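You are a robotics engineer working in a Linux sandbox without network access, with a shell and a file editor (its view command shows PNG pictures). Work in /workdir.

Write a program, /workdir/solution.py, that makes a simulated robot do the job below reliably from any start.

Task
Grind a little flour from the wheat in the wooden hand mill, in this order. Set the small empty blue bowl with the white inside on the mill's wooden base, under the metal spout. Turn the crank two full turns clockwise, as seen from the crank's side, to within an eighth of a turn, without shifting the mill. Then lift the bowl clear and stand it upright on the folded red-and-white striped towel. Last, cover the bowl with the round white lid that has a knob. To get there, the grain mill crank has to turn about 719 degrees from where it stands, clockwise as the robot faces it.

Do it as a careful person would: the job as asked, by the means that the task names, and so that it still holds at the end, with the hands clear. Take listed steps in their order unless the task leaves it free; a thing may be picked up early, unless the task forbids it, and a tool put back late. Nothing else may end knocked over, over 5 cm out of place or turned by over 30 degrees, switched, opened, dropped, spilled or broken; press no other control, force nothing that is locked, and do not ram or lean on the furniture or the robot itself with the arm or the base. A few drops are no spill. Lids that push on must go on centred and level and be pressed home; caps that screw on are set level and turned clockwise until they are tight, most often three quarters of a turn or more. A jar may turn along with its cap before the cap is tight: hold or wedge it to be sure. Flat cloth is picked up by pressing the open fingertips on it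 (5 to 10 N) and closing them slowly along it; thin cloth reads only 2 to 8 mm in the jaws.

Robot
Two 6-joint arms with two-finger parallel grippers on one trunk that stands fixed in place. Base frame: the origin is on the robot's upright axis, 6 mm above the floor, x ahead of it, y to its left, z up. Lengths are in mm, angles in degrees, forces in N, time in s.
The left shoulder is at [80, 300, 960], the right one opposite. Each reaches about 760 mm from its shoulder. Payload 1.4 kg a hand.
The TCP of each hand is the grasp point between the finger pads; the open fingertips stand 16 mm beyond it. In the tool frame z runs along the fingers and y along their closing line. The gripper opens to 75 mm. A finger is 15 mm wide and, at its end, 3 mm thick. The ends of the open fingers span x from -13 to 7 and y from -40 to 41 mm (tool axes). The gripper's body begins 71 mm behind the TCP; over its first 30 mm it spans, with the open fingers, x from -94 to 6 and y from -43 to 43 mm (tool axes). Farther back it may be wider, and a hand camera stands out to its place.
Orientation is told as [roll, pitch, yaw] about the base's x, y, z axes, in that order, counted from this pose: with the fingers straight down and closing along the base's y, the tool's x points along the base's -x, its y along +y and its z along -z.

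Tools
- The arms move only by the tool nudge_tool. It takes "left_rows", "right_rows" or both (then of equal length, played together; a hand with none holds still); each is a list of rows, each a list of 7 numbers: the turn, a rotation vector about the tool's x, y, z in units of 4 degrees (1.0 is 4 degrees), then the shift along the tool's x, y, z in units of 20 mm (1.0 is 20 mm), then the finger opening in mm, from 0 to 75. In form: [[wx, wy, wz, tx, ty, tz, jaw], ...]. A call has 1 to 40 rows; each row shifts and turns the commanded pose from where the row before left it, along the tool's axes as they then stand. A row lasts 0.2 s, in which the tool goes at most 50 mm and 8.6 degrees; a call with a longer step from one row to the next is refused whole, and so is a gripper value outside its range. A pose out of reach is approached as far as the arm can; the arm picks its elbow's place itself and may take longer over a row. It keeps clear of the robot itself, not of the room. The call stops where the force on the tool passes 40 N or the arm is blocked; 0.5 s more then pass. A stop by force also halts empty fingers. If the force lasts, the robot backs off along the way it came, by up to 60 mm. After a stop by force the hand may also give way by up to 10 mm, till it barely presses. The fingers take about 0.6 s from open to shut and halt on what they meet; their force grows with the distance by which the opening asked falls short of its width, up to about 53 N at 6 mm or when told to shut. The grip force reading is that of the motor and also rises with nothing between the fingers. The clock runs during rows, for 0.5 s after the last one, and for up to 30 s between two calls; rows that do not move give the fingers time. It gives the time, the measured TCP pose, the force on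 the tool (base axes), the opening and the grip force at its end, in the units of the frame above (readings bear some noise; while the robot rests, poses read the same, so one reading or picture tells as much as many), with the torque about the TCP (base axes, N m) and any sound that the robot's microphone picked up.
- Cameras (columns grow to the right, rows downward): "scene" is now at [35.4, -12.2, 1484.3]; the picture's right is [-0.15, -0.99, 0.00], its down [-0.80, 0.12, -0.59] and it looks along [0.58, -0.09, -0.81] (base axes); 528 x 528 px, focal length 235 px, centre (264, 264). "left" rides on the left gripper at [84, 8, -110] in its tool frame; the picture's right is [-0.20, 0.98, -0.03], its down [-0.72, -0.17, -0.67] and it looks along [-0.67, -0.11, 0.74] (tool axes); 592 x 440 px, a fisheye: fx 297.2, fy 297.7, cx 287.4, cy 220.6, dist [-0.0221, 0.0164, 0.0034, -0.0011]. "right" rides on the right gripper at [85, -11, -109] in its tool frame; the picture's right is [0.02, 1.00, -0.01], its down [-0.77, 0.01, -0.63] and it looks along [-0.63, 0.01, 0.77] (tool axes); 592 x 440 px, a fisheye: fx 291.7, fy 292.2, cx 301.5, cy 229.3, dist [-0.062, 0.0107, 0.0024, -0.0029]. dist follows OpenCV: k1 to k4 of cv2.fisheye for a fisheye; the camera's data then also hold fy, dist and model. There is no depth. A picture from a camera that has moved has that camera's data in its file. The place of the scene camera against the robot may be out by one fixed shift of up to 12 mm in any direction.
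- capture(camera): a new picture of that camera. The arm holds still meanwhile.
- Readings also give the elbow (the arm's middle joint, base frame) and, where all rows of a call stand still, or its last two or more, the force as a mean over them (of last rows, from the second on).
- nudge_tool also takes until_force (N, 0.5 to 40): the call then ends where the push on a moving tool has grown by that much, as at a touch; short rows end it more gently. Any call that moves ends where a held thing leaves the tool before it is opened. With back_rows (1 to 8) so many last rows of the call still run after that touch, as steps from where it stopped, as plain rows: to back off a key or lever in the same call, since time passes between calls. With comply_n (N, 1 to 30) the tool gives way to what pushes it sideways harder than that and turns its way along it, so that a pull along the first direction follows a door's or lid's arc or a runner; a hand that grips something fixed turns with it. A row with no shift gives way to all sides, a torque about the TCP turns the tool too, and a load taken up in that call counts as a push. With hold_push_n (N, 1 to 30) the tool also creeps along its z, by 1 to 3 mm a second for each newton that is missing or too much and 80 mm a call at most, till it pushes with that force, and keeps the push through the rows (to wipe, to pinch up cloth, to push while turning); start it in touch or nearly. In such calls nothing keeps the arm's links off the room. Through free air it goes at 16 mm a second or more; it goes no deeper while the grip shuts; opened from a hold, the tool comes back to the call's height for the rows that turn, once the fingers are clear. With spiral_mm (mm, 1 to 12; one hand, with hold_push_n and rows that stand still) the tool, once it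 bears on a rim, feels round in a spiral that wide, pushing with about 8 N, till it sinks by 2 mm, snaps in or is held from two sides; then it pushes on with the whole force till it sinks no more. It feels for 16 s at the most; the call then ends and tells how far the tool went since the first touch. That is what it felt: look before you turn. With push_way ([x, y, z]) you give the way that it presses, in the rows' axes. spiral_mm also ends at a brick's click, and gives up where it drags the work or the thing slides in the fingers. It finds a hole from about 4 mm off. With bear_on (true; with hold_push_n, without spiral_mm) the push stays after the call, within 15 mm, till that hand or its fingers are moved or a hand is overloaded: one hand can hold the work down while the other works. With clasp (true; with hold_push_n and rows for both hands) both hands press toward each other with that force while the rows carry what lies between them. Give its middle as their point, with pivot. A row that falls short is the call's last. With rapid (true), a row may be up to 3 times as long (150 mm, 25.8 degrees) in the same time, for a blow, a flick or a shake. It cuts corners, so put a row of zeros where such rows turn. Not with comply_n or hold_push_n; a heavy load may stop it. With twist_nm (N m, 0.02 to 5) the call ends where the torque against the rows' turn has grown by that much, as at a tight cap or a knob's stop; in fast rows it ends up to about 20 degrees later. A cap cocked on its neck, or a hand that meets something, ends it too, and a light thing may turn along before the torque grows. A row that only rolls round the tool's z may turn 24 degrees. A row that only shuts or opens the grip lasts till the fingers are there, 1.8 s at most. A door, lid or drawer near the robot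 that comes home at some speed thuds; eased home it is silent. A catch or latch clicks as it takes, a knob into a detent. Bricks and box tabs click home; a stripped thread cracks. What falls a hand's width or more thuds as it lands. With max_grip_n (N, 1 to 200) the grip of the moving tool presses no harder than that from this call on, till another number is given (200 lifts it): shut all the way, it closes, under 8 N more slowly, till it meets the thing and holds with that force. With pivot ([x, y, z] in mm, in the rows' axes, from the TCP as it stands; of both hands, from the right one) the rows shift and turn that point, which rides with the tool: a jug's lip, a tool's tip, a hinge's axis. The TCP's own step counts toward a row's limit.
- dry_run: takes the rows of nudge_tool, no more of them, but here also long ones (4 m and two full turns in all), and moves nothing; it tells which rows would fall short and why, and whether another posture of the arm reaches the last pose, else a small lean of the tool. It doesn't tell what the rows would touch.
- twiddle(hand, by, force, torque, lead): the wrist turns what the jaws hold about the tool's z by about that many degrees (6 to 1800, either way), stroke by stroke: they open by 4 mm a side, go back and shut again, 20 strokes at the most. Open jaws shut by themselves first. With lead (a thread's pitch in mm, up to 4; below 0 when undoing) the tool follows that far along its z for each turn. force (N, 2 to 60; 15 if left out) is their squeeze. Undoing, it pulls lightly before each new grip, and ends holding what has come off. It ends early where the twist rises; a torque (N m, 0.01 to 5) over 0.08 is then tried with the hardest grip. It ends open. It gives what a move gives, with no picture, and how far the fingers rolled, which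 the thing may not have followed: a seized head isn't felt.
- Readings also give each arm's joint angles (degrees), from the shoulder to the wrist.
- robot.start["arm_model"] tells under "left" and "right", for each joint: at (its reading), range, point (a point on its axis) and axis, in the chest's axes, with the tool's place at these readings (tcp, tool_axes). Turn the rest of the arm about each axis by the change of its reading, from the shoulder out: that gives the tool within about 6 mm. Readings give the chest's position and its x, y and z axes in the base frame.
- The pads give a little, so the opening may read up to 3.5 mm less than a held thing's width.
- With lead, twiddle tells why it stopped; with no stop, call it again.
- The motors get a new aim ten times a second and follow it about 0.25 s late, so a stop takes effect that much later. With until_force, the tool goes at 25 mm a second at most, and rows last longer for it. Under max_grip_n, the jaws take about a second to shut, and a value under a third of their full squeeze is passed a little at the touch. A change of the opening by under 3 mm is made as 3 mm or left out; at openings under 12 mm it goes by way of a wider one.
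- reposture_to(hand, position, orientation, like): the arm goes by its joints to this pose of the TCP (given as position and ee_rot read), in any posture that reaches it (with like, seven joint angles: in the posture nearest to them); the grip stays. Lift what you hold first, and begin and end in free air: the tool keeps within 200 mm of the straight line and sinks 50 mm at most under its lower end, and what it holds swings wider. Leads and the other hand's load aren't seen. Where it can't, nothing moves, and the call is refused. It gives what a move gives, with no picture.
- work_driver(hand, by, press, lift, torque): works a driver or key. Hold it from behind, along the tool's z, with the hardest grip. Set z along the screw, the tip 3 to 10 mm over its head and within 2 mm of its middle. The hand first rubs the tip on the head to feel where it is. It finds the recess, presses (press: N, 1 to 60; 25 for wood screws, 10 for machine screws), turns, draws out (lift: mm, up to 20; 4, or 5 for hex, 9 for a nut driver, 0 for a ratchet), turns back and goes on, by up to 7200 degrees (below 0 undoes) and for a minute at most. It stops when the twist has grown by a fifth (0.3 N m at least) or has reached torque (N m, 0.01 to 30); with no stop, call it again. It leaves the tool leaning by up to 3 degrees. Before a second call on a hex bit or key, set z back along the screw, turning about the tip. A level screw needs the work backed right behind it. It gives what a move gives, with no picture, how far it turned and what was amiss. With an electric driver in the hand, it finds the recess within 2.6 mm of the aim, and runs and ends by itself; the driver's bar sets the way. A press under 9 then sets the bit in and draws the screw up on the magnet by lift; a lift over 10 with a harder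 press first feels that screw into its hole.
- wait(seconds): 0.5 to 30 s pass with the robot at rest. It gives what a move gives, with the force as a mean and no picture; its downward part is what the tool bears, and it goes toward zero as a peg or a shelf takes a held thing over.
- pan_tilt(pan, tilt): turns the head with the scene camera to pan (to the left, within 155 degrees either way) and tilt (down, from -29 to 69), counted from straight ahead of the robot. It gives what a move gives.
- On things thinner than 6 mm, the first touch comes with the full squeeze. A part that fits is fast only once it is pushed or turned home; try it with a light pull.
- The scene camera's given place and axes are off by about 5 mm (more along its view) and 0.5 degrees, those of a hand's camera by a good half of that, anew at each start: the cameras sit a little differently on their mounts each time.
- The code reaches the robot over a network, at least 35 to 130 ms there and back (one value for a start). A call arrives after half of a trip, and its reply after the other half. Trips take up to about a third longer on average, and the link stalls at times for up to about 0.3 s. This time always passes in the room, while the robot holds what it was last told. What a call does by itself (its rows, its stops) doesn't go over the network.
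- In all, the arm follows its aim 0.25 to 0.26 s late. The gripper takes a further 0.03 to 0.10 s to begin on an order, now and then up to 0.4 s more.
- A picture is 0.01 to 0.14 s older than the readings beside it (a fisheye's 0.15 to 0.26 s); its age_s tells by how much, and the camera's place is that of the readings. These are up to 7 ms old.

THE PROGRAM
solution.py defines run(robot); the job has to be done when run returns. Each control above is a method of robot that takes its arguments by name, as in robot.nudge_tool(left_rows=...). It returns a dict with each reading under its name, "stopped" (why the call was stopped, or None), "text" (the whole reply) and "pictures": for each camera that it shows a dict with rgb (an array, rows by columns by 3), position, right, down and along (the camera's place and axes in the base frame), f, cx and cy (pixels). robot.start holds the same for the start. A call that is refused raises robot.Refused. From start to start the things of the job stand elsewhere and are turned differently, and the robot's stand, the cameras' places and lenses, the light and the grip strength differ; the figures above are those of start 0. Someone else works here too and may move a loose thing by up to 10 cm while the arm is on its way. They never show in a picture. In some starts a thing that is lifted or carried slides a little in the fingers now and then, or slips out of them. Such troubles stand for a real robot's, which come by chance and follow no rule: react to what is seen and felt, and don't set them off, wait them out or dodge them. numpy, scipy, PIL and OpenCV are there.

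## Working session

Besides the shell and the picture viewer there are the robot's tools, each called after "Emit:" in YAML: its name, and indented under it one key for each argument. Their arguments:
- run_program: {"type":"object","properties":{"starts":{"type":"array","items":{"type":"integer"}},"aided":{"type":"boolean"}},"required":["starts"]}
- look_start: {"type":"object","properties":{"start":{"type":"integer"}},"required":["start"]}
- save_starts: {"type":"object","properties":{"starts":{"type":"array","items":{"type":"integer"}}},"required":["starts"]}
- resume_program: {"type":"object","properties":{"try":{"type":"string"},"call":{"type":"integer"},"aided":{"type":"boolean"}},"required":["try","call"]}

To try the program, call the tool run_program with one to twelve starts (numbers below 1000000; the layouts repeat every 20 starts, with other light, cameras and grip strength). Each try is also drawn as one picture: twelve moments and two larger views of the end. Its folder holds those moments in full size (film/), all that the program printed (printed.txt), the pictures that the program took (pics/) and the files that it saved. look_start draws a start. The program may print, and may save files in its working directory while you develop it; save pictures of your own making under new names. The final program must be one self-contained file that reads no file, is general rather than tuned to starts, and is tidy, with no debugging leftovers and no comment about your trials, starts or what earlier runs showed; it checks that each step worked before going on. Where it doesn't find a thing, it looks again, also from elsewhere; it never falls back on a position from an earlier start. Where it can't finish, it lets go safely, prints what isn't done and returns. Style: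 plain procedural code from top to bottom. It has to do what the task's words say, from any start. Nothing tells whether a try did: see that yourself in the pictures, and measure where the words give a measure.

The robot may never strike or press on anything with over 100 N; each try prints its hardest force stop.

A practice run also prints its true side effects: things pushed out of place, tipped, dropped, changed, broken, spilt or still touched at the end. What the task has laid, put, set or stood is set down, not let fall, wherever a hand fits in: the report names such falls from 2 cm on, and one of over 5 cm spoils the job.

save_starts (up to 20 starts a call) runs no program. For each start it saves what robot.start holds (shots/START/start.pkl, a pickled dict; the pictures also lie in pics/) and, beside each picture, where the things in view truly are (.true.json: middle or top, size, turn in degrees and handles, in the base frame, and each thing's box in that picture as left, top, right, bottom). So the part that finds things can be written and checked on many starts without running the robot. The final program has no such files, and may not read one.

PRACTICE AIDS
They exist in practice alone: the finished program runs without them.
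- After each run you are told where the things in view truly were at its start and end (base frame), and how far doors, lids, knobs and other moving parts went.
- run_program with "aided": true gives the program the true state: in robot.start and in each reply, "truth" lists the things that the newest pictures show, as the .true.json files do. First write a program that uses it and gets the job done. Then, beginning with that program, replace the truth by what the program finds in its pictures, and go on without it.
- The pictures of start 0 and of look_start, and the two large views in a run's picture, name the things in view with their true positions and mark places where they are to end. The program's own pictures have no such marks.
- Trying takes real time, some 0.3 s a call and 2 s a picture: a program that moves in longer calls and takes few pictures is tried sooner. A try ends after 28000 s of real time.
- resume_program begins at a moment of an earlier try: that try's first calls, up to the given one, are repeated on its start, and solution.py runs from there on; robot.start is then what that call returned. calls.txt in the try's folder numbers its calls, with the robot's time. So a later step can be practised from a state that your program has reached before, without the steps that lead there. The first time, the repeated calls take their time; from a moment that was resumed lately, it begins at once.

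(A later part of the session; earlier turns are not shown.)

```bash
cd /workdir; cat > dev/truth.py <<'E'
import json,pickle,sys,numpy as np
I=lambda v:[int(x) for x in v]
for i in range(20):
    d={}
    for c in ('left','right','scene'):
        d.update({x['name']:x for x in json.load(open(f'shots/{i}/pics/000_{c}.true.json'))['things']})
    s=pickle.load(open(f'shots/{i}/start.pkl','rb'))
    b=d.get('prep bowl');m=d.get('grain mill');c=d.get('grain mill crank');tr=d.get("grain mill's tray");l=d.get('cereal dispenser lid');w=d.get('folded tea towel')
    p=s['pictures']['scene']
    print(i,'cam',I(p['position']),p['f'],p['rgb'].shape[:2],s['head pan, tilt'],'L',I(s['left_position']),I(s['left_ee_rot']),'R',I(s['right_position']),I(s['right_ee_rot']))
    print('   bowl',b and (I(b['centre']),I(b['size'])),'mill',m and (I(m['centre']),I(m['size']),m['yaw'],m['foot_top_z'][0]),'tray',tr and I(tr['top']),'\n   crank',c and (I(c['pivot']),I(c['handles'][0]),c['axis'],c['now']),'lid',l and (I(l['centre']),I(l['size'])),'towel',w and (I(w['centre']),w['top_z']))
E
python3 dev/truth.py
```

```text
0 cam [35, -12, 1484] 235.2 (528, 528) [-8.5, 54.0] L [397, 298, 884] [0, 0, 0] R [305, -298, 884] [0, 0, 0]
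   bowl ([455, -54, 859], [107, 102, 47]) mill ([564, -214, 956], [166, 239, 242], 177.0, 835.0) tray [567, -159, 858] 
   crank ([500, -265, 973], [443, -331, 972], [1.0, -0.06, 0.0], 0.7) lid ([484, 170, 855], [123, 123, 41]) towel ([604, 2, 842], 850.0)
1 cam [13, -73, 1501] 249.5 (528, 528) [-50.9, 42.6] L [397, 300, 885] [0, 0, 0] R [299, -245, 884] [0, 0, 0]
   bowl ([434, -500, 983], [120, 114, 53]) mill None tray None 
   crank ([304, -677, 1112], [206, -670, 1111], [0.56, -0.83, 0.0], 0.6) lid ([520, -384, 980], [139, 139, 46]) towel ([610, -564, 965], 973.0)
2 cam [42, -2, 1492] 244.8 (528, 528) [-1.7, 48.8] L [393, 300, 891] [0, 0, 0] R [399, -299, 884] [0, 0, 0]
   bowl ([510, 27, 872], [107, 102, 47]) mill ([642, -109, 970], [166, 240, 243], 176.0, 849.0) tray [646, -53, 871] 
   crank ([577, -160, 987], [519, -225, 986], [1.0, -0.07, 0.0], 0.7) lid ([585, 257, 869], [124, 124, 41]) towel ([660, 119, 856], 863.0)
3 cam [44, -21, 1499] 205.4 (528, 528) [-13.2, 44.3] L [399, 301, 885] [0, 0, 0] R [396, -300, 884] [0, 0, 0]
   bowl ([587, -130, 881], [109, 103, 48]) mill ([707, -281, 980], [168, 243, 246], -165.0, 857.0) tray [692, -227, 880] 
   crank ([663, -352, 997], [629, -434, 996], [0.96, 0.27, 0.0], 0.6) lid ([581, 1, 878], [125, 125, 41]) towel ([735, -56, 864], 872.0)
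4 cam [33, 16, 1483] 268.3 (528, 528) [11.8, 54.8] L [397, 301, 885] [0, 0, 0] R [396, -302, 884] [0, 0, 0]
   bowl ([533, 205, 874], [108, 103, 48]) mill ([644, 43, 973], [168, 243, 245], -167.0, 850.0) tray [631, 97, 873] 
   crank ([597, -26, 990], [561, -107, 989], [0.97, 0.23, 0.0], 0.7) lid ([526, 431, 871], [125, 125, 41]) towel ([685, 268, 858], 865.0)
5 cam [45, 17, 1498] 243.8 (528, 528) [10.5, 44.5] L [236, 463, 1034] [0, 0, 0] R [307, -299, 884] [0, 0, 0]
   bowl ([431, 240, 984], [123, 117, 54]) mill ([577, 5, 1095], [190, 275, 278], -164.0, 957.0) tray [559, 66, 983] 
   crank ([527, -75, 1115], [489, -168, 1114], [0.96, 0.27, 0.0], 0.6) lid ([513, 453, 980], [142, 142, 47]) towel ([615, 251, 965], 974.0)
6 cam [33, 14, 1482] 255.4 (528, 528) [10.3, 55.0] L [397, 299, 884] [0, 0, 0] R [397, -299, 883] [0, 0, 0]
   bowl ([553, 207, 897], [112, 106, 49]) mill ([662, 38, 999], [173, 250, 253], 171.0, 872.0) tray [672, 95, 896] 
   crank ([590, -8, 1016], [523, -70, 1016], [0.99, -0.16, 0.0], 0.6) lid ([554, 368, 893], [129, 129, 42]) towel ([721, 250, 880], 888.0)
7 cam [27, -20, 1477] 220.7 (528, 528) [-15.2, 58.6] L [399, 299, 894] [0, 0, 0] R [306, -299, 884] [0, 0, 0]
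   bowl ([564, -61, 875], [108, 103, 48]) mill ([644, -234, 974], [168, 242, 245], 160.0, 851.0) tray [664, -181, 874] 
   crank ([567, -265, 991], [492, -311, 990], [0.94, -0.35, 0.0], 0.7) lid ([586, 164, 872], [125, 125, 41]) towel ([714, -10, 859], 866.0)
8 cam [47, 7, 1501] 203.6 (528, 528) [4.6, 43.2] L [306, 299, 884] [0, 0, 0] R [398, -298, 883] [0, 0, 0]
   bowl ([486, 154, 910], [113, 107, 50]) mill ([607, -10, 1013], [175, 252, 255], -158.0, 885.0) tray [585, 44, 909] 
   crank ([569, -88, 1031], [544, -177, 1030], [0.93, 0.37, 0.0], 0.6) lid ([496, 392, 907], [130, 130, 43]) towel ([636, 217, 893], 901.0)
9 cam [-5, -68, 1480] 204.7 (528, 528) [-59.5, 56.4] L [396, 300, 886] [0, 0, 0] R [94, -639, 892] [0, -1, 0]
   bowl ([301, -558, 891], [110, 104, 48]) mill ([250, -750, 991], [170, 246, 248], 139.0, 867.0) tray [288, -707, 891] 
   crank ([166, -752, 1009], [78, -770, 1008], [0.76, -0.65, 0.0], 0.6) lid ([490, -398, 888], [127, 127, 42]) towel ([453, -633, 875], 882.0)
10 cam [43, 21, 1497] 214.6 (528, 528) [13.7, 45.1] L [222, 610, 886] [0, 0, 0] R [397, -303, 884] [0, 0, 0]
   bowl ([447, 333, 876], [108, 103, 48]) mill ([539, 90, 974], [167, 242, 244], 179.0, 852.0) tray [539, 146, 875] 
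   crank ([477, 35, 991], [422, -34, 991], [1.0, -0.01, 0.0], 0.6) lid ([511, 512, 873], [125, 125, 41]) towel ([628, 309, 860], 867.0)
11 cam [21, -78, 1521] 256.5 (528, 528) [-49.2, 31.5] L [397, 300, 885] [0, 0, 0] R [159, -539, 883] [0, 0, 0]
   bowl ([463, -481, 984], [121, 115, 53]) mill ([446, -698, 1094], [188, 271, 274], 142.0, 957.0) tray [485, -648, 983] 
   crank ([353, -704, 1113], [258, -729, 1113], [0.79, -0.62, 0.0], 0.6) lid ([681, -308, 980], [140, 140, 46]) towel ([629, -548, 966], 974.0)
12 cam [53, -2, 1511] 249.8 (528, 528) [-1.2, 36.7] L [397, 299, 885] [0, 0, 0] R [305, -300, 884] [0, 0, 0]
   bowl ([520, 65, 962], [119, 113, 52]) mill ([627, -121, 1071], [185, 267, 269], 156.0, 936.0) tray [652, -65, 961] 
   crank ([541, -150, 1089], [455, -196, 1089], [0.91, -0.41, 0.0], 0.6) lid ([568, 310, 958], [137, 137, 45]) towel ([702, 131, 944], 952.0)
13 cam [28, -23, 1479] 208.5 (528, 528) [-17.4, 57.4] L [398, 302, 885] [0, 0, 0] R [396, -302, 884] [0, 0, 0]
   bowl ([540, -144, 884], [109, 104, 48]) mill ([661, -369, 984], [170, 245, 248], 176.0, 860.0) tray [665, -313, 883] 
   crank ([595, -422, 1001], [536, -489, 1000], [1.0, -0.07, 0.0], 0.6) lid ([575, 53, 880], [126, 126, 42]) towel ([706, -154, 867], 875.0)
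14 cam [39, 0, 1487] 268.9 (528, 528) [-0.3, 51.6] L [305, 301, 1033] [0, 0, 0] R [243, -467, 1034] [-1, -1, 0]
   bowl ([485, 60, 972], [120, 115, 53]) mill ([579, -134, 1082], [187, 270, 273], 177.0, 946.0) tray [582, -71, 972] 
   crank ([507, -192, 1101], [442, -266, 1101], [1.0, -0.06, 0.0], 0.6) lid ([545, 345, 969], [139, 139, 46]) towel ([667, 108, 954], 963.0)
15 cam [37, -49, 1506] 273.2 (528, 528) [-31.0, 40.0] L [306, 300, 1033] [0, 0, 0] R [236, -462, 1034] [0, 0, 0]
   bowl ([460, -236, 1009], [124, 118, 55]) mill ([576, -434, 1123], [193, 279, 282], 177.0, 982.0) tray [580, -370, 1008] 
   crank ([502, -494, 1142], [435, -571, 1142], [1.0, -0.06, 0.0], 0.6) lid ([492, -81, 1006], [144, 144, 47]) towel ([659, -196, 990], 999.0)
16 cam [34, -57, 1510] 230.9 (528, 528) [-35.7, 37.8] L [397, 298, 885] [0, 0, 0] R [393, -302, 884] [0, 0, 0]
   bowl ([560, -300, 889], [110, 104, 48]) mill ([544, -490, 989], [170, 246, 249], 146.0, 864.0) tray None 
   crank ([461, -502, 1006], [376, -531, 1005], [0.83, -0.56, 0.0], 0.6) lid ([662, -182, 885], [127, 127, 42]) towel ([719, -356, 872], 880.0)
17 cam [33, 14, 1482] 201.7 (528, 528) [10.2, 55.0] L [397, 300, 886] [0, 0, 0] R [397, -299, 885] [0, 0, 0]
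   bowl ([572, 165, 893], [111, 106, 49]) mill ([690, 13, 994], [172, 249, 252], 171.0, 868.0) tray [699, 70, 892] 
   crank ([619, -35, 1011], [554, -97, 1011], [0.99, -0.15, 0.0], 0.6) lid ([573, 318, 889], [128, 128, 42]) towel ([728, 234, 876], 883.0)
18 cam [41, 17, 1493] 213.9 (528, 528) [11.1, 47.7] L [303, 302, 1032] [0, 0, 0] R [236, -463, 1034] [0, 0, 0]
   bowl ([419, 227, 1007], [124, 118, 55]) mill ([538, 50, 1121], [193, 279, 282], -180.0, 980.0) tray [537, 115, 1007] 
   crank ([467, -14, 1140], [406, -95, 1140], [1.0, 0.01, 0.0], 0.6) lid ([457, 520, 1004], [144, 144, 47]) towel ([622, 297, 988], 997.0)
19 cam [47, -3, 1499] 211.8 (528, 528) [-2.2, 43.9] L [238, 461, 1034] [0, 0, 0] R [306, -300, 884] [0, 0, 0]
   bowl ([509, 61, 1015], [125, 118, 55]) mill ([667, -170, 1128], [193, 279, 282], -174.0, 987.0) tray [660, -106, 1014] 
   crank ([604, -242, 1148], [551, -329, 1147], [0.99, 0.11, 0.0], 0.6) lid ([523, 305, 1011], [144, 144, 47]) towel ([682, 82, 996], 1005.0)
```

```bash
cd /workdir; cat > dev/kin.py <<'E'
import numpy as np
from scipy.spatial.transform import Rotation as Rot
DOWN = np.diag([-1.0, 1.0, -1.0])
def pose_of(r, hand):
    return np.array(r[hand + "_position"], float), Rot.from_euler("xyz", r[hand + "_ee_rot"], degrees=True).as_matrix() @ DOWN
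def tool_R(az, tilt, roll=0):
    return Rot.from_euler("z", az, degrees=True).as_matrix() @ Rot.from_euler("y", -tilt, degrees=True).as_matrix() @ DOWN @ Rot.from_euler("z", roll, degrees=True).as_matrix()
def fk(m, chest, q):
    R = np.eye(3); t = np.zeros(3); pts=[]; axs=[]
    for j in range(7):
        a = np.array(m['axis'][j]); p = np.array(m['point'][j])
        pts.append(R@p+t+chest); axs.append(R@a)
        if j == 2: continue
        Q = Rot.from_rotvec(a/np.linalg.norm(a) * np.radians(q[j] - m['at'][j])).as_matrix()
        t = R @ (p - Q @ p) + t; R = R @ Q
    return R @ np.array(m['tcp']) + t + chest, R @ np.array(m['tool_axes']).T, np.array(pts), np.array(axs)
def rows_between(p0, R0, p1, R1, jaw, step=30.0, turn=7.0):
    rv = Rot.from_matrix(R0.T @ R1).as_rotvec()
    n = int(max(1, np.ceil(np.linalg.norm(p1 - p0) / step), np.ceil(np.degrees(np.linalg.norm(rv)) / turn)))
    rows = []
    for i in range(n):
        Ri = R0 @ Rot.from_rotvec(rv * i / n).as_matrix()
        rows.append([*(np.degrees(rv) / n / 4), *(Ri.T @ (p1 - p0) / n / 20), jaw])
    return [[float(x) for x in r] for r in rows]
E
cat dev/kin.py > solution.py; cat >> solution.py <<'E'
def run(robot):
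    s = robot.start
    cmd = {h: pose_of(s, h) for h in ('left','right')}
    def show(r,h):
        p,R = pose_of(r,h)
        pf,Rf,_,_ = fk(s['arm_model'][h], np.array(s['chest position']), r[h+'_joint angles'])
        print(h, 't',r['t'],'err', (p-cmd[h][0]).round(1), np.degrees(Rot.from_matrix(R@cmd[h][1].T).as_rotvec()).round(1), 'fk', (pf-p).round(1), np.degrees(Rot.from_matrix(Rf@R.T).as_rotvec()).round(1),'F', r[h+'_wrist_force'], r[h+'_joint angles'], r['stopped'], list(r['pictures']))
    def go(h,p,R,jaw=75):
        p=np.array(p,float)
        rows = rows_between(*cmd[h], p, R, jaw)
        r = robot.nudge_tool(**{h+'_rows': rows})
        cmd[h] = (p,R); show(r,h)
        return r
    r=go('right', cmd['right'][0]+[0,0,150], cmd['right'][1]); print(r['text'])
    for i in range(3): go('right', *cmd['right'])
    print(robot.dry_run(right_rows=[[0,0,0,-20,0,0,75]])['text'])
    go('left', cmd['left'][0]+[0,0,150], cmd['left'][1])
    go('right',[380,-320,1030],tool_R(0,45)); r=robot.capture(camera='right'); print(r['text'], r.keys())
    go('right',[420,-200,1000],tool_R(10,25)); robot.capture(camera='right')
    go('right',[430,-100,960],tool_R(30,20)); robot.capture(camera='right')
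    robot.capture(camera='scene')
    go('right',[300,-450,1050],tool_R(-30,20))
    go('left',[470,180,940],tool_R(-17,25)); robot.capture(camera='left')
    go('left',[450,185,900],tool_R(-17,45)); robot.capture(camera='left')
    go('left',[450,185,1000],tool_R(-17,45))
    go('left',[560,0,990],tool_R(-70,40)); robot.capture(camera='left')
    robot.capture(camera='scene')
    go('left',[500,30,1030],tool_R(-35,60,90)); robot.capture(camera='left')
    robot.capture(camera='scene')
    for i in range(3): go('left', *cmd['left'])
E
```

```text
(no output)
```

Emit:
run_program:
  starts: [0]
  aided: true

```text
start 0: the program ran to its end; ended at 28 s after 28 calls; force stops 0; side effects: none; picture: runs/002_start0/film.png
truly, at the start (base frame, mm): prep bowl middle [455.0, -54.0, 859.0], turned 75.0 degrees; grain mill's tray top [567.0, -159.0, 858.0], turned 177.0 degrees; grain mill crank middle [464.0, -310.0, 972.0], turned to 0.7 degrees (shut 0.0, open 360.0); folded tea towel middle [604.0, 2.0, 842.0]; cereal dispenser lid middle [484.0, 170.0, 855.0], turned 4.0 degrees; rolling pin middle [420.0, -289.0, 682.0], turned -92.0 degrees; grain mill middle [564.0, -214.0, 956.0], turned 177.0 degrees; baking tool drawer middle [587.0, 210.0, 677.0], slid to 0.0 (shut 0.0, open 373.0); orange half middle [703.0, 382.0, 857.0], turned 108.0 degrees; side plate middle [715.0, 347.0, 845.0], turned 108.0 degrees; rolling pin drawer middle [524.0, -433.0, 676.0], slid to 39.4 (shut 0.0, open 373.0); orange half middle [726.0, 313.0, 857.0], turned 108.0 degrees; juice glass middle [700.0, 166.0, 874.0], turned 136.0 degrees; cutting board middle [557.0, -240.0, 665.0], turned -93.0 degrees; walnut middle [769.0, 70.0, 853.0], turned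 -133.0 degrees
truly, at the end (base frame, mm): prep bowl middle [455.0, -54.0, 859.0], turned 75.0 degrees; grain mill's tray top [567.0, -159.0, 858.0], turned 177.0 degrees; grain mill crank middle [464.0, -310.0, 972.0], turned to 0.7 degrees (shut 0.0, open 360.0); folded tea towel middle [604.0, 2.0, 842.0]; cereal dispenser lid middle [484.0, 170.0, 855.0], turned 4.0 degrees; juice glass middle [700.0, 166.0, 874.0], turned 136.0 degrees; grain mill middle [564.0, -214.0, 956.0], turned 177.0 degrees; walnut middle [769.0, 70.0, 853.0], turned -133.0 degrees; walnut middle [778.0, 39.0, 853.0], turned -13.0 degrees; nut bowl middle [782.0, 57.0, 854.0], turned 137.0 degrees; walnut middle [800.0, 62.0, 853.0], turned 107.0 degrees; baking tool drawer middle [587.0, 210.0, 677.0], slid to 0.0 (shut 0.0, open 373.0); orange half middle [726.0, 313.0, 857.0], turned 108.0 degrees; side plate middle [715.0, 347.0, 845.0], turned 108.0 degrees; rolling pin middle [420.0, -289.0, 682.0], turned -92.0 degrees; orange half middle [703.0, 382.0, 857.0], turned 108.0 degrees
truly, parts that move: grain mill crank turns from 0 (shut) to 360 (open) degrees: 0.7 at the start, 0.7 to 0.7 on the way, 0.7 at the end; baking tool drawer slides from 0 (shut) to 373 (open) mm: 0 at the start, 0 to 0 on the way, 0 at the end; rolling pin drawer slides from 0 (shut) to 373 (open) mm: 39.4 at the start, 39.4 to 39.4 on the way, 39.4 at the end
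.3, 0.9, -1.8] [0.0, 4.7, 0.0, 87.6, 87.6, 89.6, -0.2] None []
right t 4.1 err [ 0.   0.2 -1. ] [ 0.  -0.2 -0. ] fk [-0.  -0.1 -0.4] [0.  0.1 0. ] F [-3.5, 0.1, -2.2] [0.0, 4.7, 0.0, 87.6, 87.6, 89.6, -0.2] None []
right hand would fall short: row 1 (row 1: joint 4 at its end (1 is at the shoulder); short by 380.0 mm and 0.0 degrees; no clear posture reaches the last pose from here)
left t 5.9 err [ -1.1   0.2 -27.8] [0.  0.3 0. ] fk [-0.   0.5  0.1] [ 0. -0.  0.] F [-7.2, 0.0, -4.4] [0.0, 25.4, 0.0, 67.2, 87.6, 89.7, -0.4] None []
right t 8.0 err [-0.7  0.2 -0.4] [ 0.   0.4 -0.2] fk [-0.1  0.3 -0.4] [-0.  0. -0.] F [4.3, 1.3, 4.3] [-4.7, -19.6, 0.0, 118.2, 36.9, 86.9, -3.2] None []
taken dict_keys(['stopped', 'text', 'taken', 'truth', 'pictures'])
right t 9.9 err [-2.1 -3.4 -0.2] [-0.  -0.4  0.2] fk [ 0.   0.6 -0.2] [-0.   0.1 -0. ] F [-7.3, -2.4, -4.7] [15.7, 7.9, 0.0, 92.6, 54.3, 92.5, 5.0] None []
right t 11.4 err [ 0.1 -3.7  0.5] [-0.1 -0.2 -0.4] fk [ 0.1 -0.2 -0.2] [-0.   0.1 -0.1] F [-7.2, -3.3, -3.5] [27.9, 23.6, 0.0, 80.3, 56.1, 89.6, -1.6] None []
right t 15.0 err [ 0.2  1.5 -0.4] [-0.2 -0.2 -0.2] fk [-0.1  0.1 -0.1] [ 0. -0.  0.] F [-1.8, 3.0, -3.7] [-31.8, -5.0, 0.0, 93.3, 71.4, 89.5, -1.5] None []
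left t 16.9 err [  2.1   1.3 -21.2] [-0.3 -0.3  0.3] fk [-0.2  0.4 -0.2] [-0. -0.  0.] F [5.8, 0.1, 1.6] [15.9, 21.8, 0.0, 93.5, 39.3, 89.5, -0.6] None []
left t 18.3 err [  1.8   0.4 -28. ] [-0.   0.2  0.1] fk [0.3 0.1 0.3] [-0. -0. -0.] F [7.4, -1.6, -0.9] [16.1, 9.8, 0.0, 129.4, -4.0, 89.4, -0.5] None []
left t 19.8 err [ -0.9   2.9 -32.1] [0.1 0.5 0.2] fk [ 0.2 -0.4  0.6] [-0.  -0.1 -0. ] F [-3.7, 0.8, -3.6] [15.9, 0.3, 0.0, 115.7, 19.4, 89.3, -0.6] None []
left t 22.2 err [  0.    5.3 -21. ] [-0.2 -0.7  1.2] fk [ 0.4  0.2 -0.1] [ 0.  -0.1  0. ] F [-3.3, 0.9, -0.1] [25.6, 62.4, 0.0, 16.9, 68.5, 64.1, -35.8] None []
left t 25.3 err [ -1.4   2.5 -29.6] [-0.1  0.6  0.7] fk [-0.2  0.3 -0.3] [0.1 0.  0.1] F [2.8, -2.8, -2.2] [37.0, 11.6, 0.0, 114.6, -5.7, 92.2, -88.3] None []
left t 26.4 err [ -1.9   1.9 -30.1] [-0.   0.6  0.7] fk [-0.1  0.1 -0.7] [ 0.1  0.  -0. ] F [2.5, -2.0, 0.1] [37.1, 11.7, 0.0, 114.6, -5.7, 92.2, -88.3] None []
left t 27.2 err [ -1.9   1.9 -30.1] [-0.   0.6  0.7] fk [-0.1  0.1 -0.7] [ 0.1  0.  -0. ] F [3.1, -2.5, -0.4] [37.1, 11.7, 0.0, 114.6, -5.7, 92.2, -88.3] None []
left t 28.0 err [ -1.9   1.9 -30.1] [-0.   0.6  0.7] fk [-0.1  0.1 -0.7] [ 0.1  0.  -0. ] F [3.6, -1.8, 0.4] [37.1, 11.7, 0.0, 114.6, -5.7, 92.2, -88.3] None []
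```

```bash
cd /workdir; head -40 runs/002_start0/printed.txt; ls runs/002_start0 runs/002_start0/*/; cat runs/002_start0/calls.txt | cut -c1-150 | head; cat > dev/tile.py <<'E'
import sys,cv2,numpy as np
out=sys.argv[1]; cols=int(sys.argv[2]); sc=float(sys.argv[3])
ims=[cv2.imread(f) for f in sys.argv[4:]]
H=max(i.shape[0] for i in ims);W=max(i.shape[1] for i in ims)
T=[]
for i,f in zip(ims,sys.argv[4:]):
    c=np.zeros((H,W,3),np.uint8);c[:i.shape[0],:i.shape[1]]=i
    c=cv2.resize(c,None,fx=sc,fy=sc,interpolation=cv2.INTER_CUBIC if sc>1 else cv2.INTER_AREA)
    cv2.putText(c,f.replace('runs/','').replace('/pics','')[-34:],(3,12),0,0.4,(0,255,255),1);T.append(c)
while len(T)%cols:T.append(T[0]*0)
cv2.imwrite(out,np.vstack([np.hstack(T[i:i+cols]) for i in range(0,len(T),cols)]))
E
python3 dev/tile.py dev/t.png 3 1 runs/002_start0/pics/0*[1-9]_*.png
```

```text
right t 1.6 err [ 0.   0.3 -1. ] [ 0.  -0.2 -0. ] fk [-0.  -0.2 -0.4] [0.  0.1 0. ] F [-2.6, 0.4, -2.4] [0.0, 4.7, 0.0, 87.6, 87.6, 89.6, -0.2] None []
t: 1.6
left_position: [397.0, 298.7, 884.8]
left_ee_rot: [-0.3, -0.1, -0.4]
left_wrist_force: [-0.8, -0.1, 0.2]
left_wrist_torque: [-0.03, -0.03, -0.02]
left_width: 75.0
left_gripper_force: 0.0
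left_joint angles: [0.1, 26.6, 0.0, 93.4, 59.8, 89.7, -0.3]
left_elbow: [198.1, 300.0, 1196.0]
right_position: [305.4, -298.6, 1033.1]
right_ee_rot: [0.4, -0.2, 0.2]
right_wrist_force: [-2.6, 0.4, -2.4]
right_wrist_torque: [0.01, -0.05, -0.03]
right_width: 75.0
right_gripper_force: 0.0
right_joint angles: [0.0, 4.7, 0.0, 87.6, 87.6, 89.6, -0.2]
right_elbow: [102.0, -299.8, 1223.1]
right joints allow a turn about the tool's z of: [110.0, -110.0]
chest position: [0.0, 0.1, 959.9]
chest axes: [[1.0, 0.0, 0.0], [0.0, 1.0, 0.0], [0.0, 0.0, 1.0]]
head pan, tilt: [-8.5, 54.0]
right t 2.4 err [ 0.   0.2 -1. ] [ 0.  -0.2 -0. ] fk [-0.  -0.1 -0.4] [0.  0.1 0. ] F [-2.4, -0.1, -1.8] [0.0, 4.7, 0.0, 87.6, 87.6, 89.6, -0.2] None []
right t 3.3 err [ 0.   0.2 -1. ] [ 0.  -0.2 -0. ] fk [-0.  -0.1 -0.4] [0.  0.1 0. ] F [-3.3, 0.9, -1.8] [0.0, 4.7, 0.0, 87.6, 87.6, 89.6, -0.2] None []
right t 4.1 err [ 0.   0.2 -1. ] [ 0.  -0.2 -0. ] fk [-0.  -0.1 -0.4] [0.  0.1 0. ] F [-3.5, 0.1, -2.2] [0.0, 4.7, 0.0, 87.6, 87.6, 89.6, -0.2] None []
right hand would fall short: row 1 (row 1: joint 4 at its end (1 is at the shoulder); short by 380.0 mm and 0.0 degrees; no clear posture reaches the last pose from here)
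left t 5.9 err [ -1.1   0.2 -27.8] [0.  0.3 0. ] fk [-0.   0.5  0.1] [ 0. -0.  0.] F [-7.2, 0.0, -4.4] [0.0, 25.4, 0.0, 67.2, 87.6, 89.7, -0.4] None []
right t 8.0 err [-0.7  0.2 -0.4] [ 0.   0.4 -0.2] fk [-0.1  0.3 -0.4] [-0.  0. -0.] F [4.3, 1.3, 4.3] [-4.7, -19.6, 0.0, 118.2, 36.9, 86.9, -3.2] None []
taken dict_keys(['stopped', 'text', 'taken', 'truth', 'pictures'])
right t 9.9 err [-2.1 -3.4 -0.2] [-0.  -0.4  0.2] fk [ 0.   0.6 -0.2] [-0.   0.1 -0. ] F [-7.3, -2.4, -4.7] [15.7, 7.9, 0.0, 92.6, 54.3, 92.5, 5.0] None []
right t 11.4 err [ 0.1 -3.7  0.5] [-0.1 -0.2 -0.4] fk [ 0.1 -0.2 -0.2] [-0.   0.1 -0.1] F [-7.2, -3.3, -3.5] [27.9, 23.6, 0.0, 80.3, 56.1, 89.6, -1.6] None []
right t 15.0 err [ 0.2  1.5 -0.4] [-0.2 -0.2 -0.2] fk [-0.1  0.1 -0.1] [ 0. -0.  0.] F [-1.8, 3.0, -3.7] [-31.8, -5.0, 0.0, 93.3, 71.4, 89.5, -1.5] None []
left t 16.9 err [  2.1   1.3 -21.2] [-0.3 -0.3  0.3] fk [-0.2  0.4 -0.2] [-0. -0.  0.] F [5.8, 0.1, 1.6] [15.9, 21.8, 0.0, 93.5, 39.3, 89.5, -0.6] None []
left t 18.3 err [  1.8   0.4 -28. ] [-0.   0.2  0.1] fk [0.3 0.1 0.3] [-0. -0. -0.] F [7.4, -1.6, -0.9] [16.1, 9.8, 0.0, 129.4, -4.0, 89.4, -0.5] None []
left t 19.8 err [ -0.9   2.9 -32.1] [0.1 0.5 0.2] fk [ 0.2 -0.4  0.6] [-0.  -0.1 -0. ] F [-3.7, 0.8, -3.6] [15.9, 0.3, 0.0, 115.7, 19.4, 89.3, -0.6] None []
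left t 22.2 err [  0.    5.3 -21. ] [-0.2 -0.7  1.2] fk [ 0.4  0.2 -0.1] [ 0.  -0.1  0. ] F [-3.3, 0.9, -0.1] [25.6, 62.4, 0.0, 16.9, 68.5, 64.1, -35.8] None []
left t 25.3 err [ -1.4   2.5 -29.6] [-0.1  0.6  0.7] fk [-0.2  0.3 -0.3] [0.1 0.  0.1] F [2.8, -2.8, -2.2] [37.0, 11.6, 0.0, 114.6, -5.7, 92.2, -88.3] None []
left t 26.4 err [ -1.9   1.9 -30.1] [-0.   0.6  0.7] fk [-0.1  0.1 -0.7] [ 0.1  0.  -0. ] F [2.5, -2.0, 0.1] [37.1, 11.7, 0.0, 114.6, -5.7, 92.2, -88.3] None []
left t 27.2 err [ -1.9   1.9 -30.1] [-0.   0.6  0.7] fk [-0.1  0.1 -0.7] [ 0.1  0.  -0. ] F [3.1, -2.5, -0.4] [37.1, 11.7, 0.0, 114.6, -5.7, 92.2, -88.3] None []
left t 28.0 err [ -1.9   1.9 -30.1] [-0.   0.6  0.7] fk [-0.1  0.1 -0.7] [ 0.1  0.  -0. ] F [3.6, -1.8, 0.4] [37.1, 11.7, 0.0, 114.6, -5.7, 92.2, -88.3] None []
runs/002_start0:
calls.txt
film
film.png
pics
printed.txt
solution.py

runs/002_start0/film/:
00_0s.png
01_6s.png
02_6s.png
03_11s.png
04_12s.png
05_17s.png
06_17s.png
07_22s.png
08_22s.png
09_26s.png
10_26s.png
11_28s.png

runs/002_start0/pics/:
000_left.json
000_left.png
000_right.json
000_right.png
000_scene.json
000_scene.png
009_right.json
009_right.png
011_right.json
011_right.png
014_right.json
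014_right.png
015_scene.json
015_scene.png
019_left.json
019_left.png
021_left.json
021_left.png
025_left.json
025_left.png
026_scene.json
026_scene.png
028_left.json
028_left.png
029_scene.json
029_scene.png
1 1.6 s nudge_tool
2 2.4 s nudge_tool
3 3.3 s nudge_tool
4 4.1 s nudge_tool
5 4.2 s dry_run
6 5.9 s nudge_tool
7 8.0 s nudge_tool
8 8.1 s capture
9 9.9 s nudge_tool
10 10.0 s capture
```

View /workdir/dev/t.png

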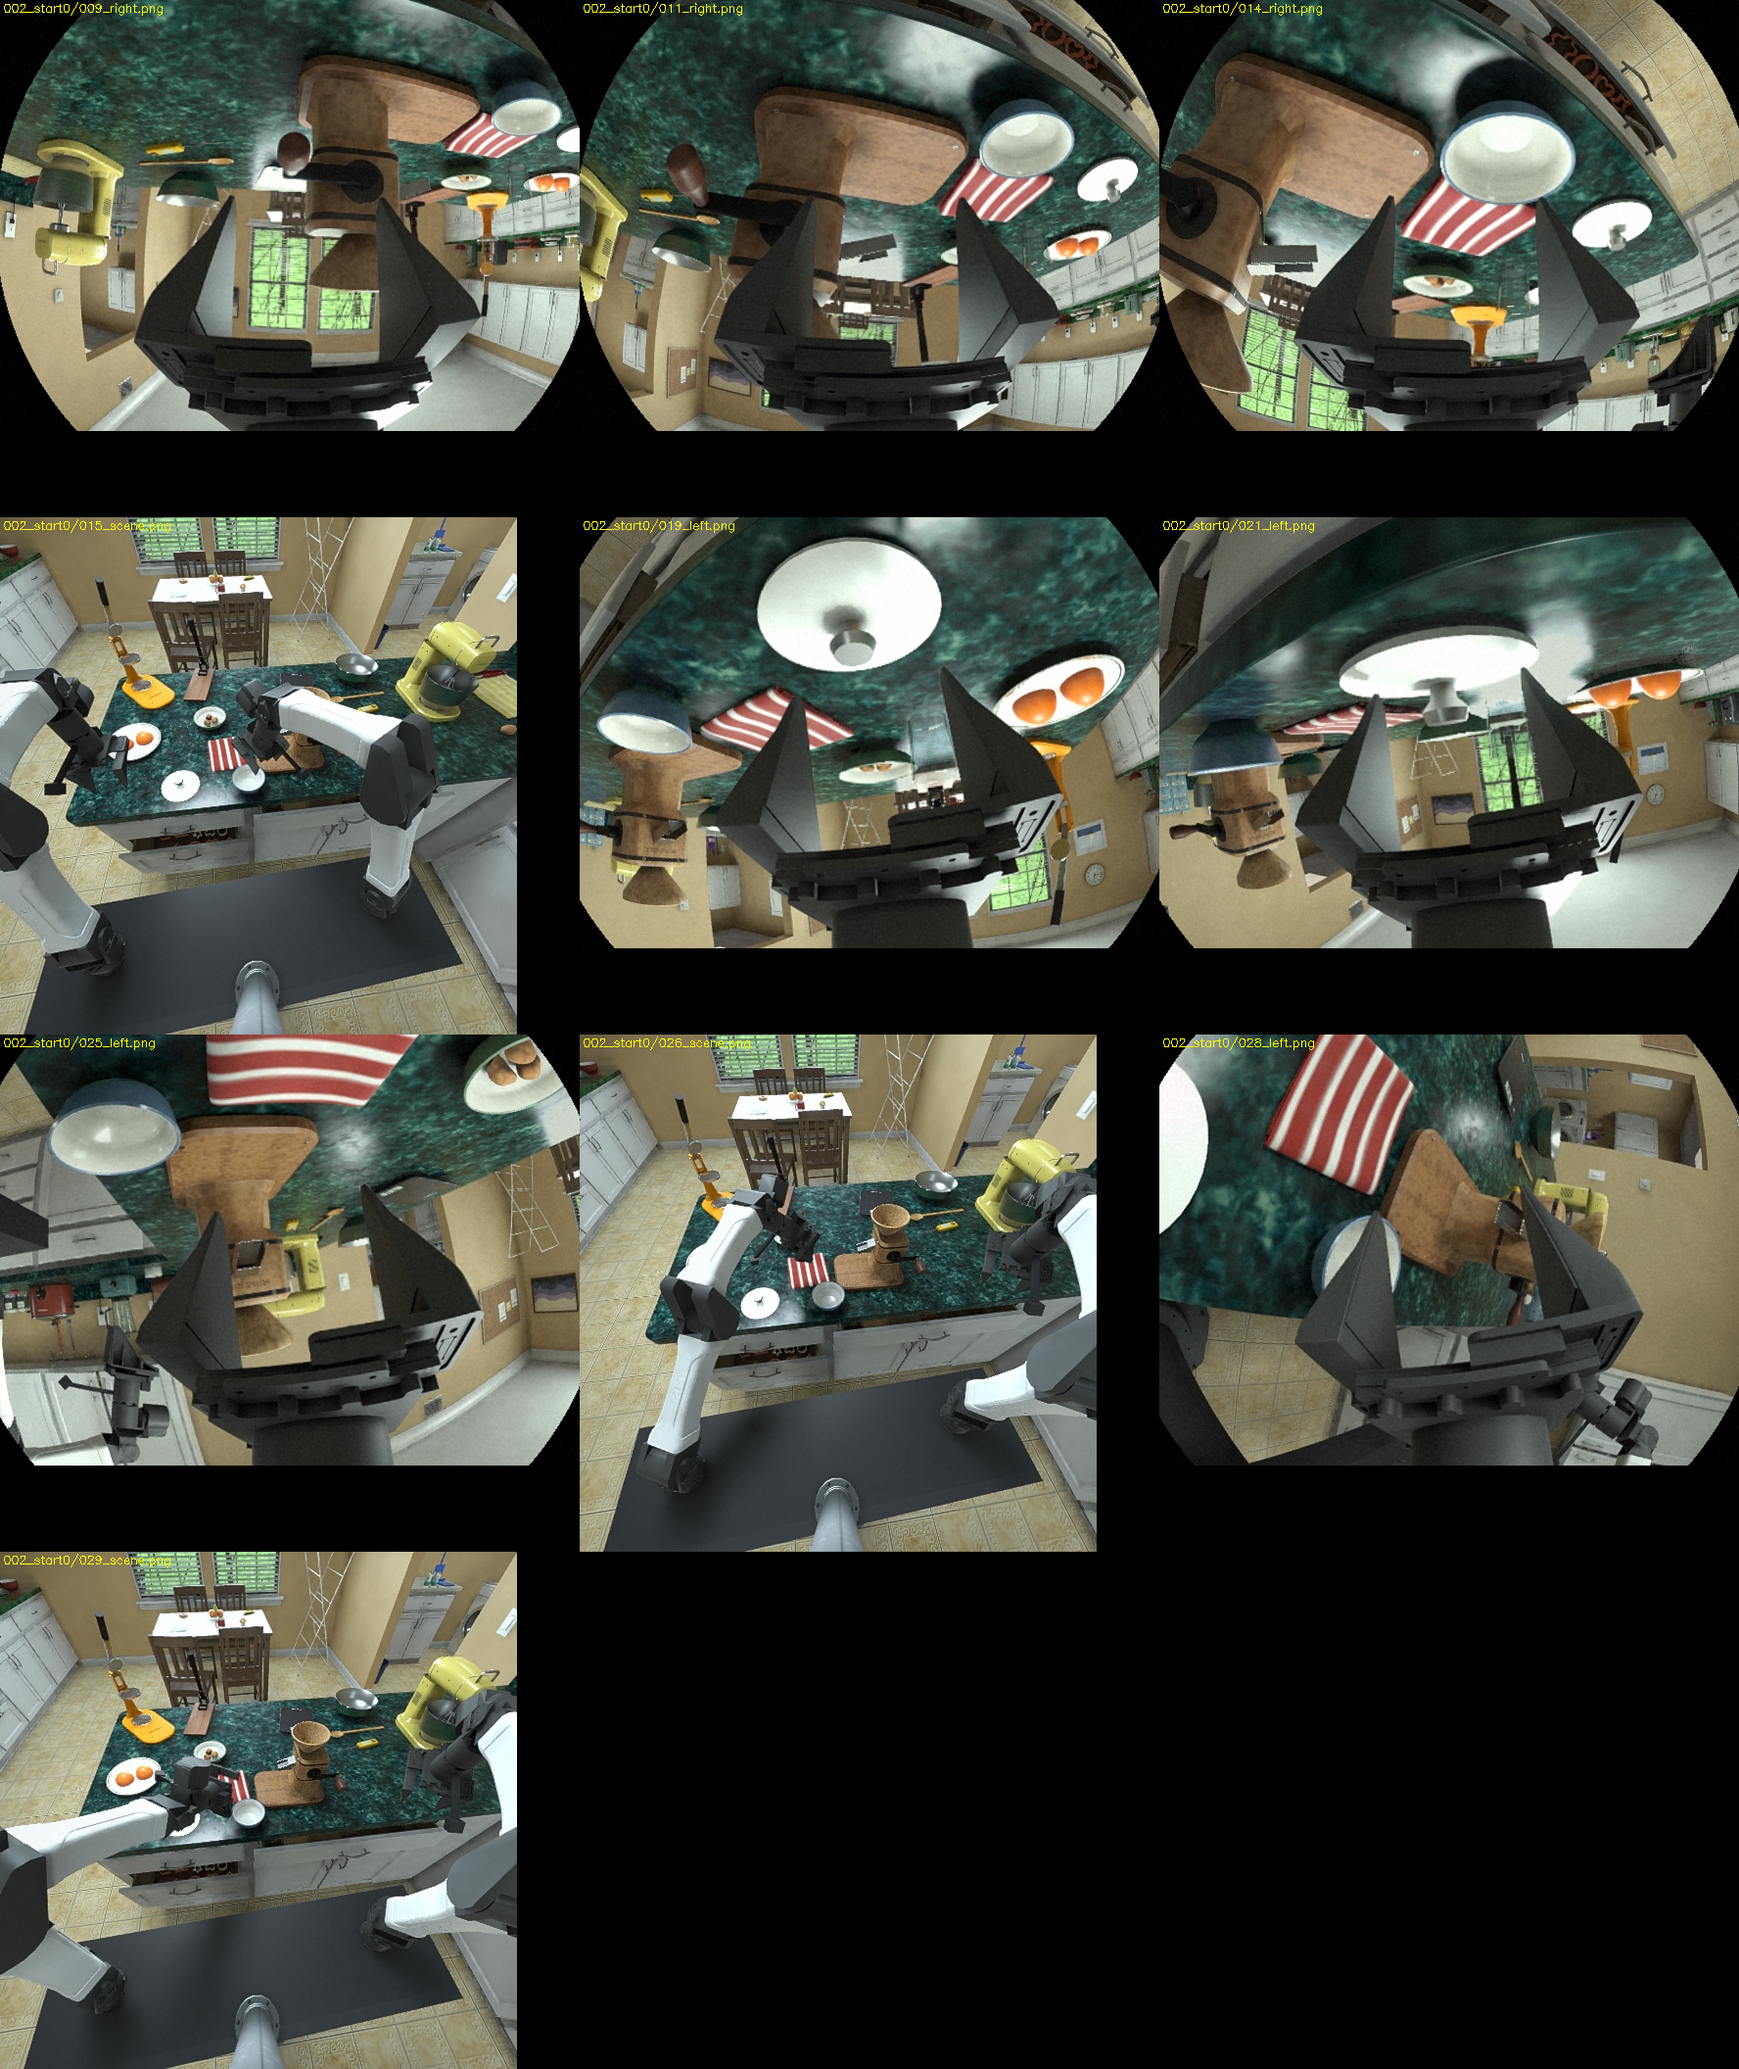

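View /workdir/runs/002_start0/film.png

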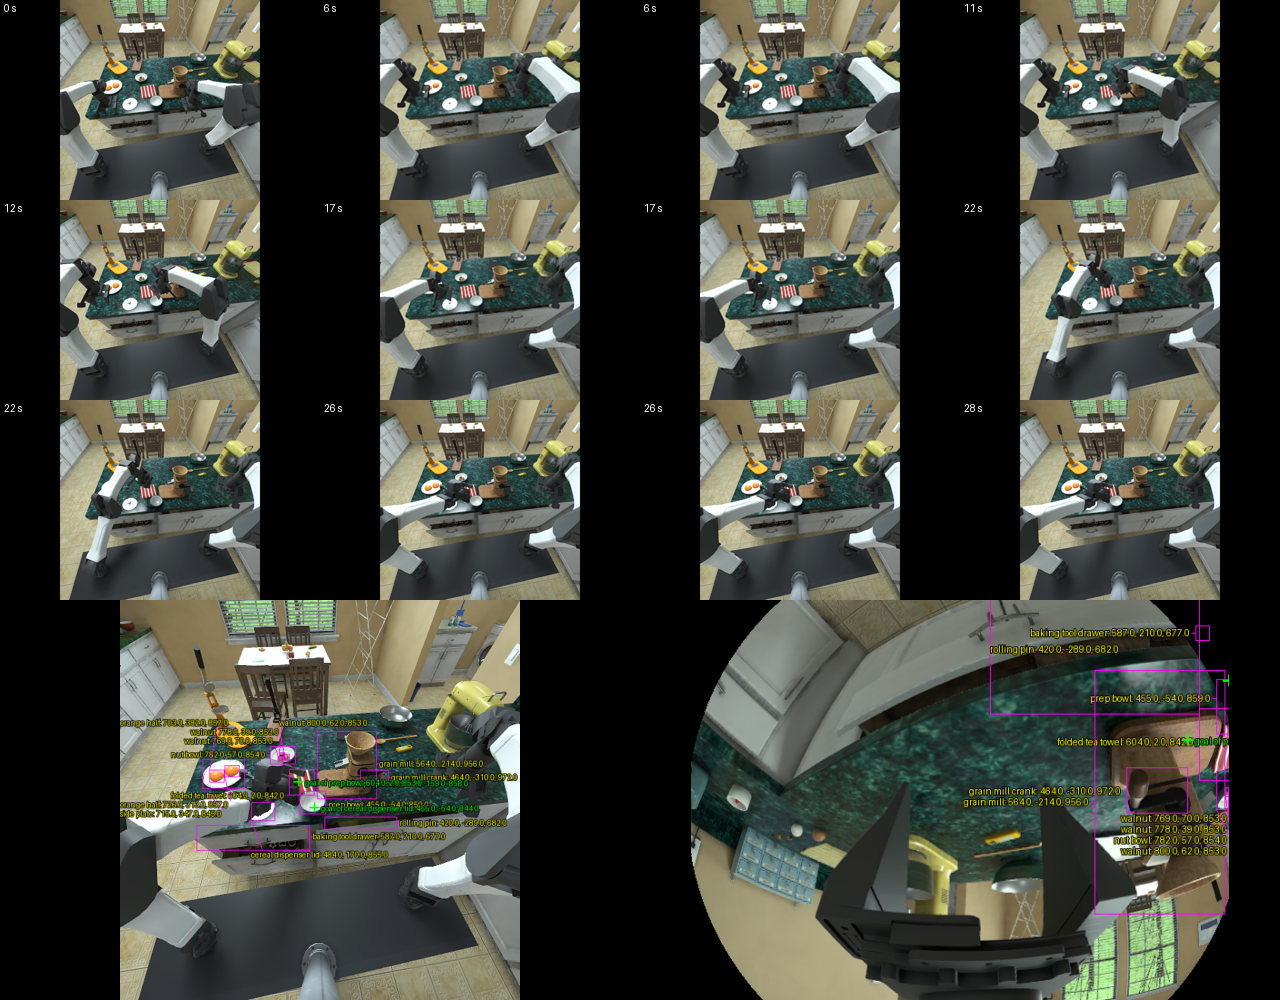

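```bash
cd /workdir; file runs/002_start0/film/* | head -3; python3 -c "
import cv2;print(cv2.imread('runs/002_start0/film/00_0s.png').shape)"; cat runs/002_start0/pics/009_right.json
```

```text
(400, 640, 3)
{"position": [241.8, -329.7, 1047.4], "right": [-0.0112, 0.9999, -0.0073], "down": [0.1047, 0.0084, 0.9945], "along": [0.9945, 0.0104, -0.1048], "f": 291.7, "cx": 301.5, "cy": 229.3, "fy": 292.2, "dist": [-0.062, 0.0107, 0.0024, -0.0029], "model": "fisheye", "age_s": 0.188}bash: file: command not found
```

```bash
cd /workdir; cat > dev/geo.py <<'E'
import numpy as np, cv2, json
from scipy.spatial.transform import Rotation as Rot
def load(path):
    p=json.load(open(path.replace('.png','.json'))); p['rgb']=cv2.imread(path)[:,:,::-1].copy()
    for k in('position','right','down','along'):p[k]=np.array(p[k],float)
    return p
def axes(p):
    u,_,v=np.linalg.svd(np.array([p['right'],p['down'],p['along']],float).T); return u@v
def proj_cam(p,c):
    if p.get('model')=='fisheye':
        r=np.hypot(c[...,0],c[...,1])+1e-9; th=np.arctan2(r,c[...,2]); k=p['dist']; t2=np.minimum(th,1.5)**2
        s=th*(1+t2*(k[0]+t2*(k[1]+t2*(k[2]+t2*k[3]))))/r
    else: s=1/np.maximum(c[...,2],1e-6)
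    return np.stack([p['cx']+p['f']*s*c[...,0],p['cy']+p.get('fy',p['f'])*s*c[...,1]],-1)
def project(p,X): return proj_cam(p,(np.asarray(X,float)-p['position'])@axes(p))
def ray_cam(p,uv):
    uv=np.asarray(uv,float); x=(uv[...,0]-p['cx'])/p['f']; y=(uv[...,1]-p['cy'])/p.get('fy',p['f'])
    if p.get('model')=='fisheye':
        d=np.hypot(x,y)+1e-9; th=d.copy(); k=p['dist']
        for _ in range(12):
            t2=th**2; th=d/(1+t2*(k[0]+t2*(k[1]+t2*(k[2]+t2*k[3]))))
        return np.stack([x/d*np.sin(th),y/d*np.sin(th),np.cos(th)],-1)
    v=np.stack([x,y,np.ones_like(x)],-1); return v/np.linalg.norm(v,axis=-1,keepdims=True)
def ray(p,uv): return ray_cam(p,uv)@axes(p).T
def on_plane(p,uv,z):
    d=ray(p,uv); return p['position']+d*((z-p['position'][2])/d[...,2])[...,None]
def truth(i):
    d={}
    for c in ('left','right','scene'):
        d.update({x['name']:x for x in json.load(open(f'/workdir/shots/{i%20}/pics/000_{c}.true.json'))['things']})
    return d
def circle(c,r,n=60):
    a=np.linspace(0,2*np.pi,n); return np.array(c,float)+r*np.stack([np.cos(a),np.sin(a),0*a],-1)
E
cat > dev/ov.py <<'E'
import sys; sys.path.insert(0,'dev')
from geo import *
T=truth(0); out=[]
for n in ['009_right','011_right','014_right','019_left','025_left','028_left']:
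    p=load(f'runs/002_start0/pics/{n}.png'); im=p['rgb'][:,:,::-1].copy()
    b=T['prep bowl'];l=T['cereal dispenser lid'];c=T['grain mill crank']
    for X in [circle([*b['centre'][:2],b['foot_top_z'][1]],52),circle([*l['centre'][:2],845],61.5),T['folded tea towel']['corners'],[c['pivot']],c['handles'],l['handles']]:
        for u in project(p,X): cv2.circle(im,tuple(int(v) for v in u),1 if len(X)>9 else 3,(255,0,255),-1)
    out.append(im[::-1,::-1])
cv2.imwrite('dev/t.png',np.vstack([np.hstack(out[:3]),np.hstack(out[3:])]))
E
python3 dev/ov.py
```

```text
(no output)
```

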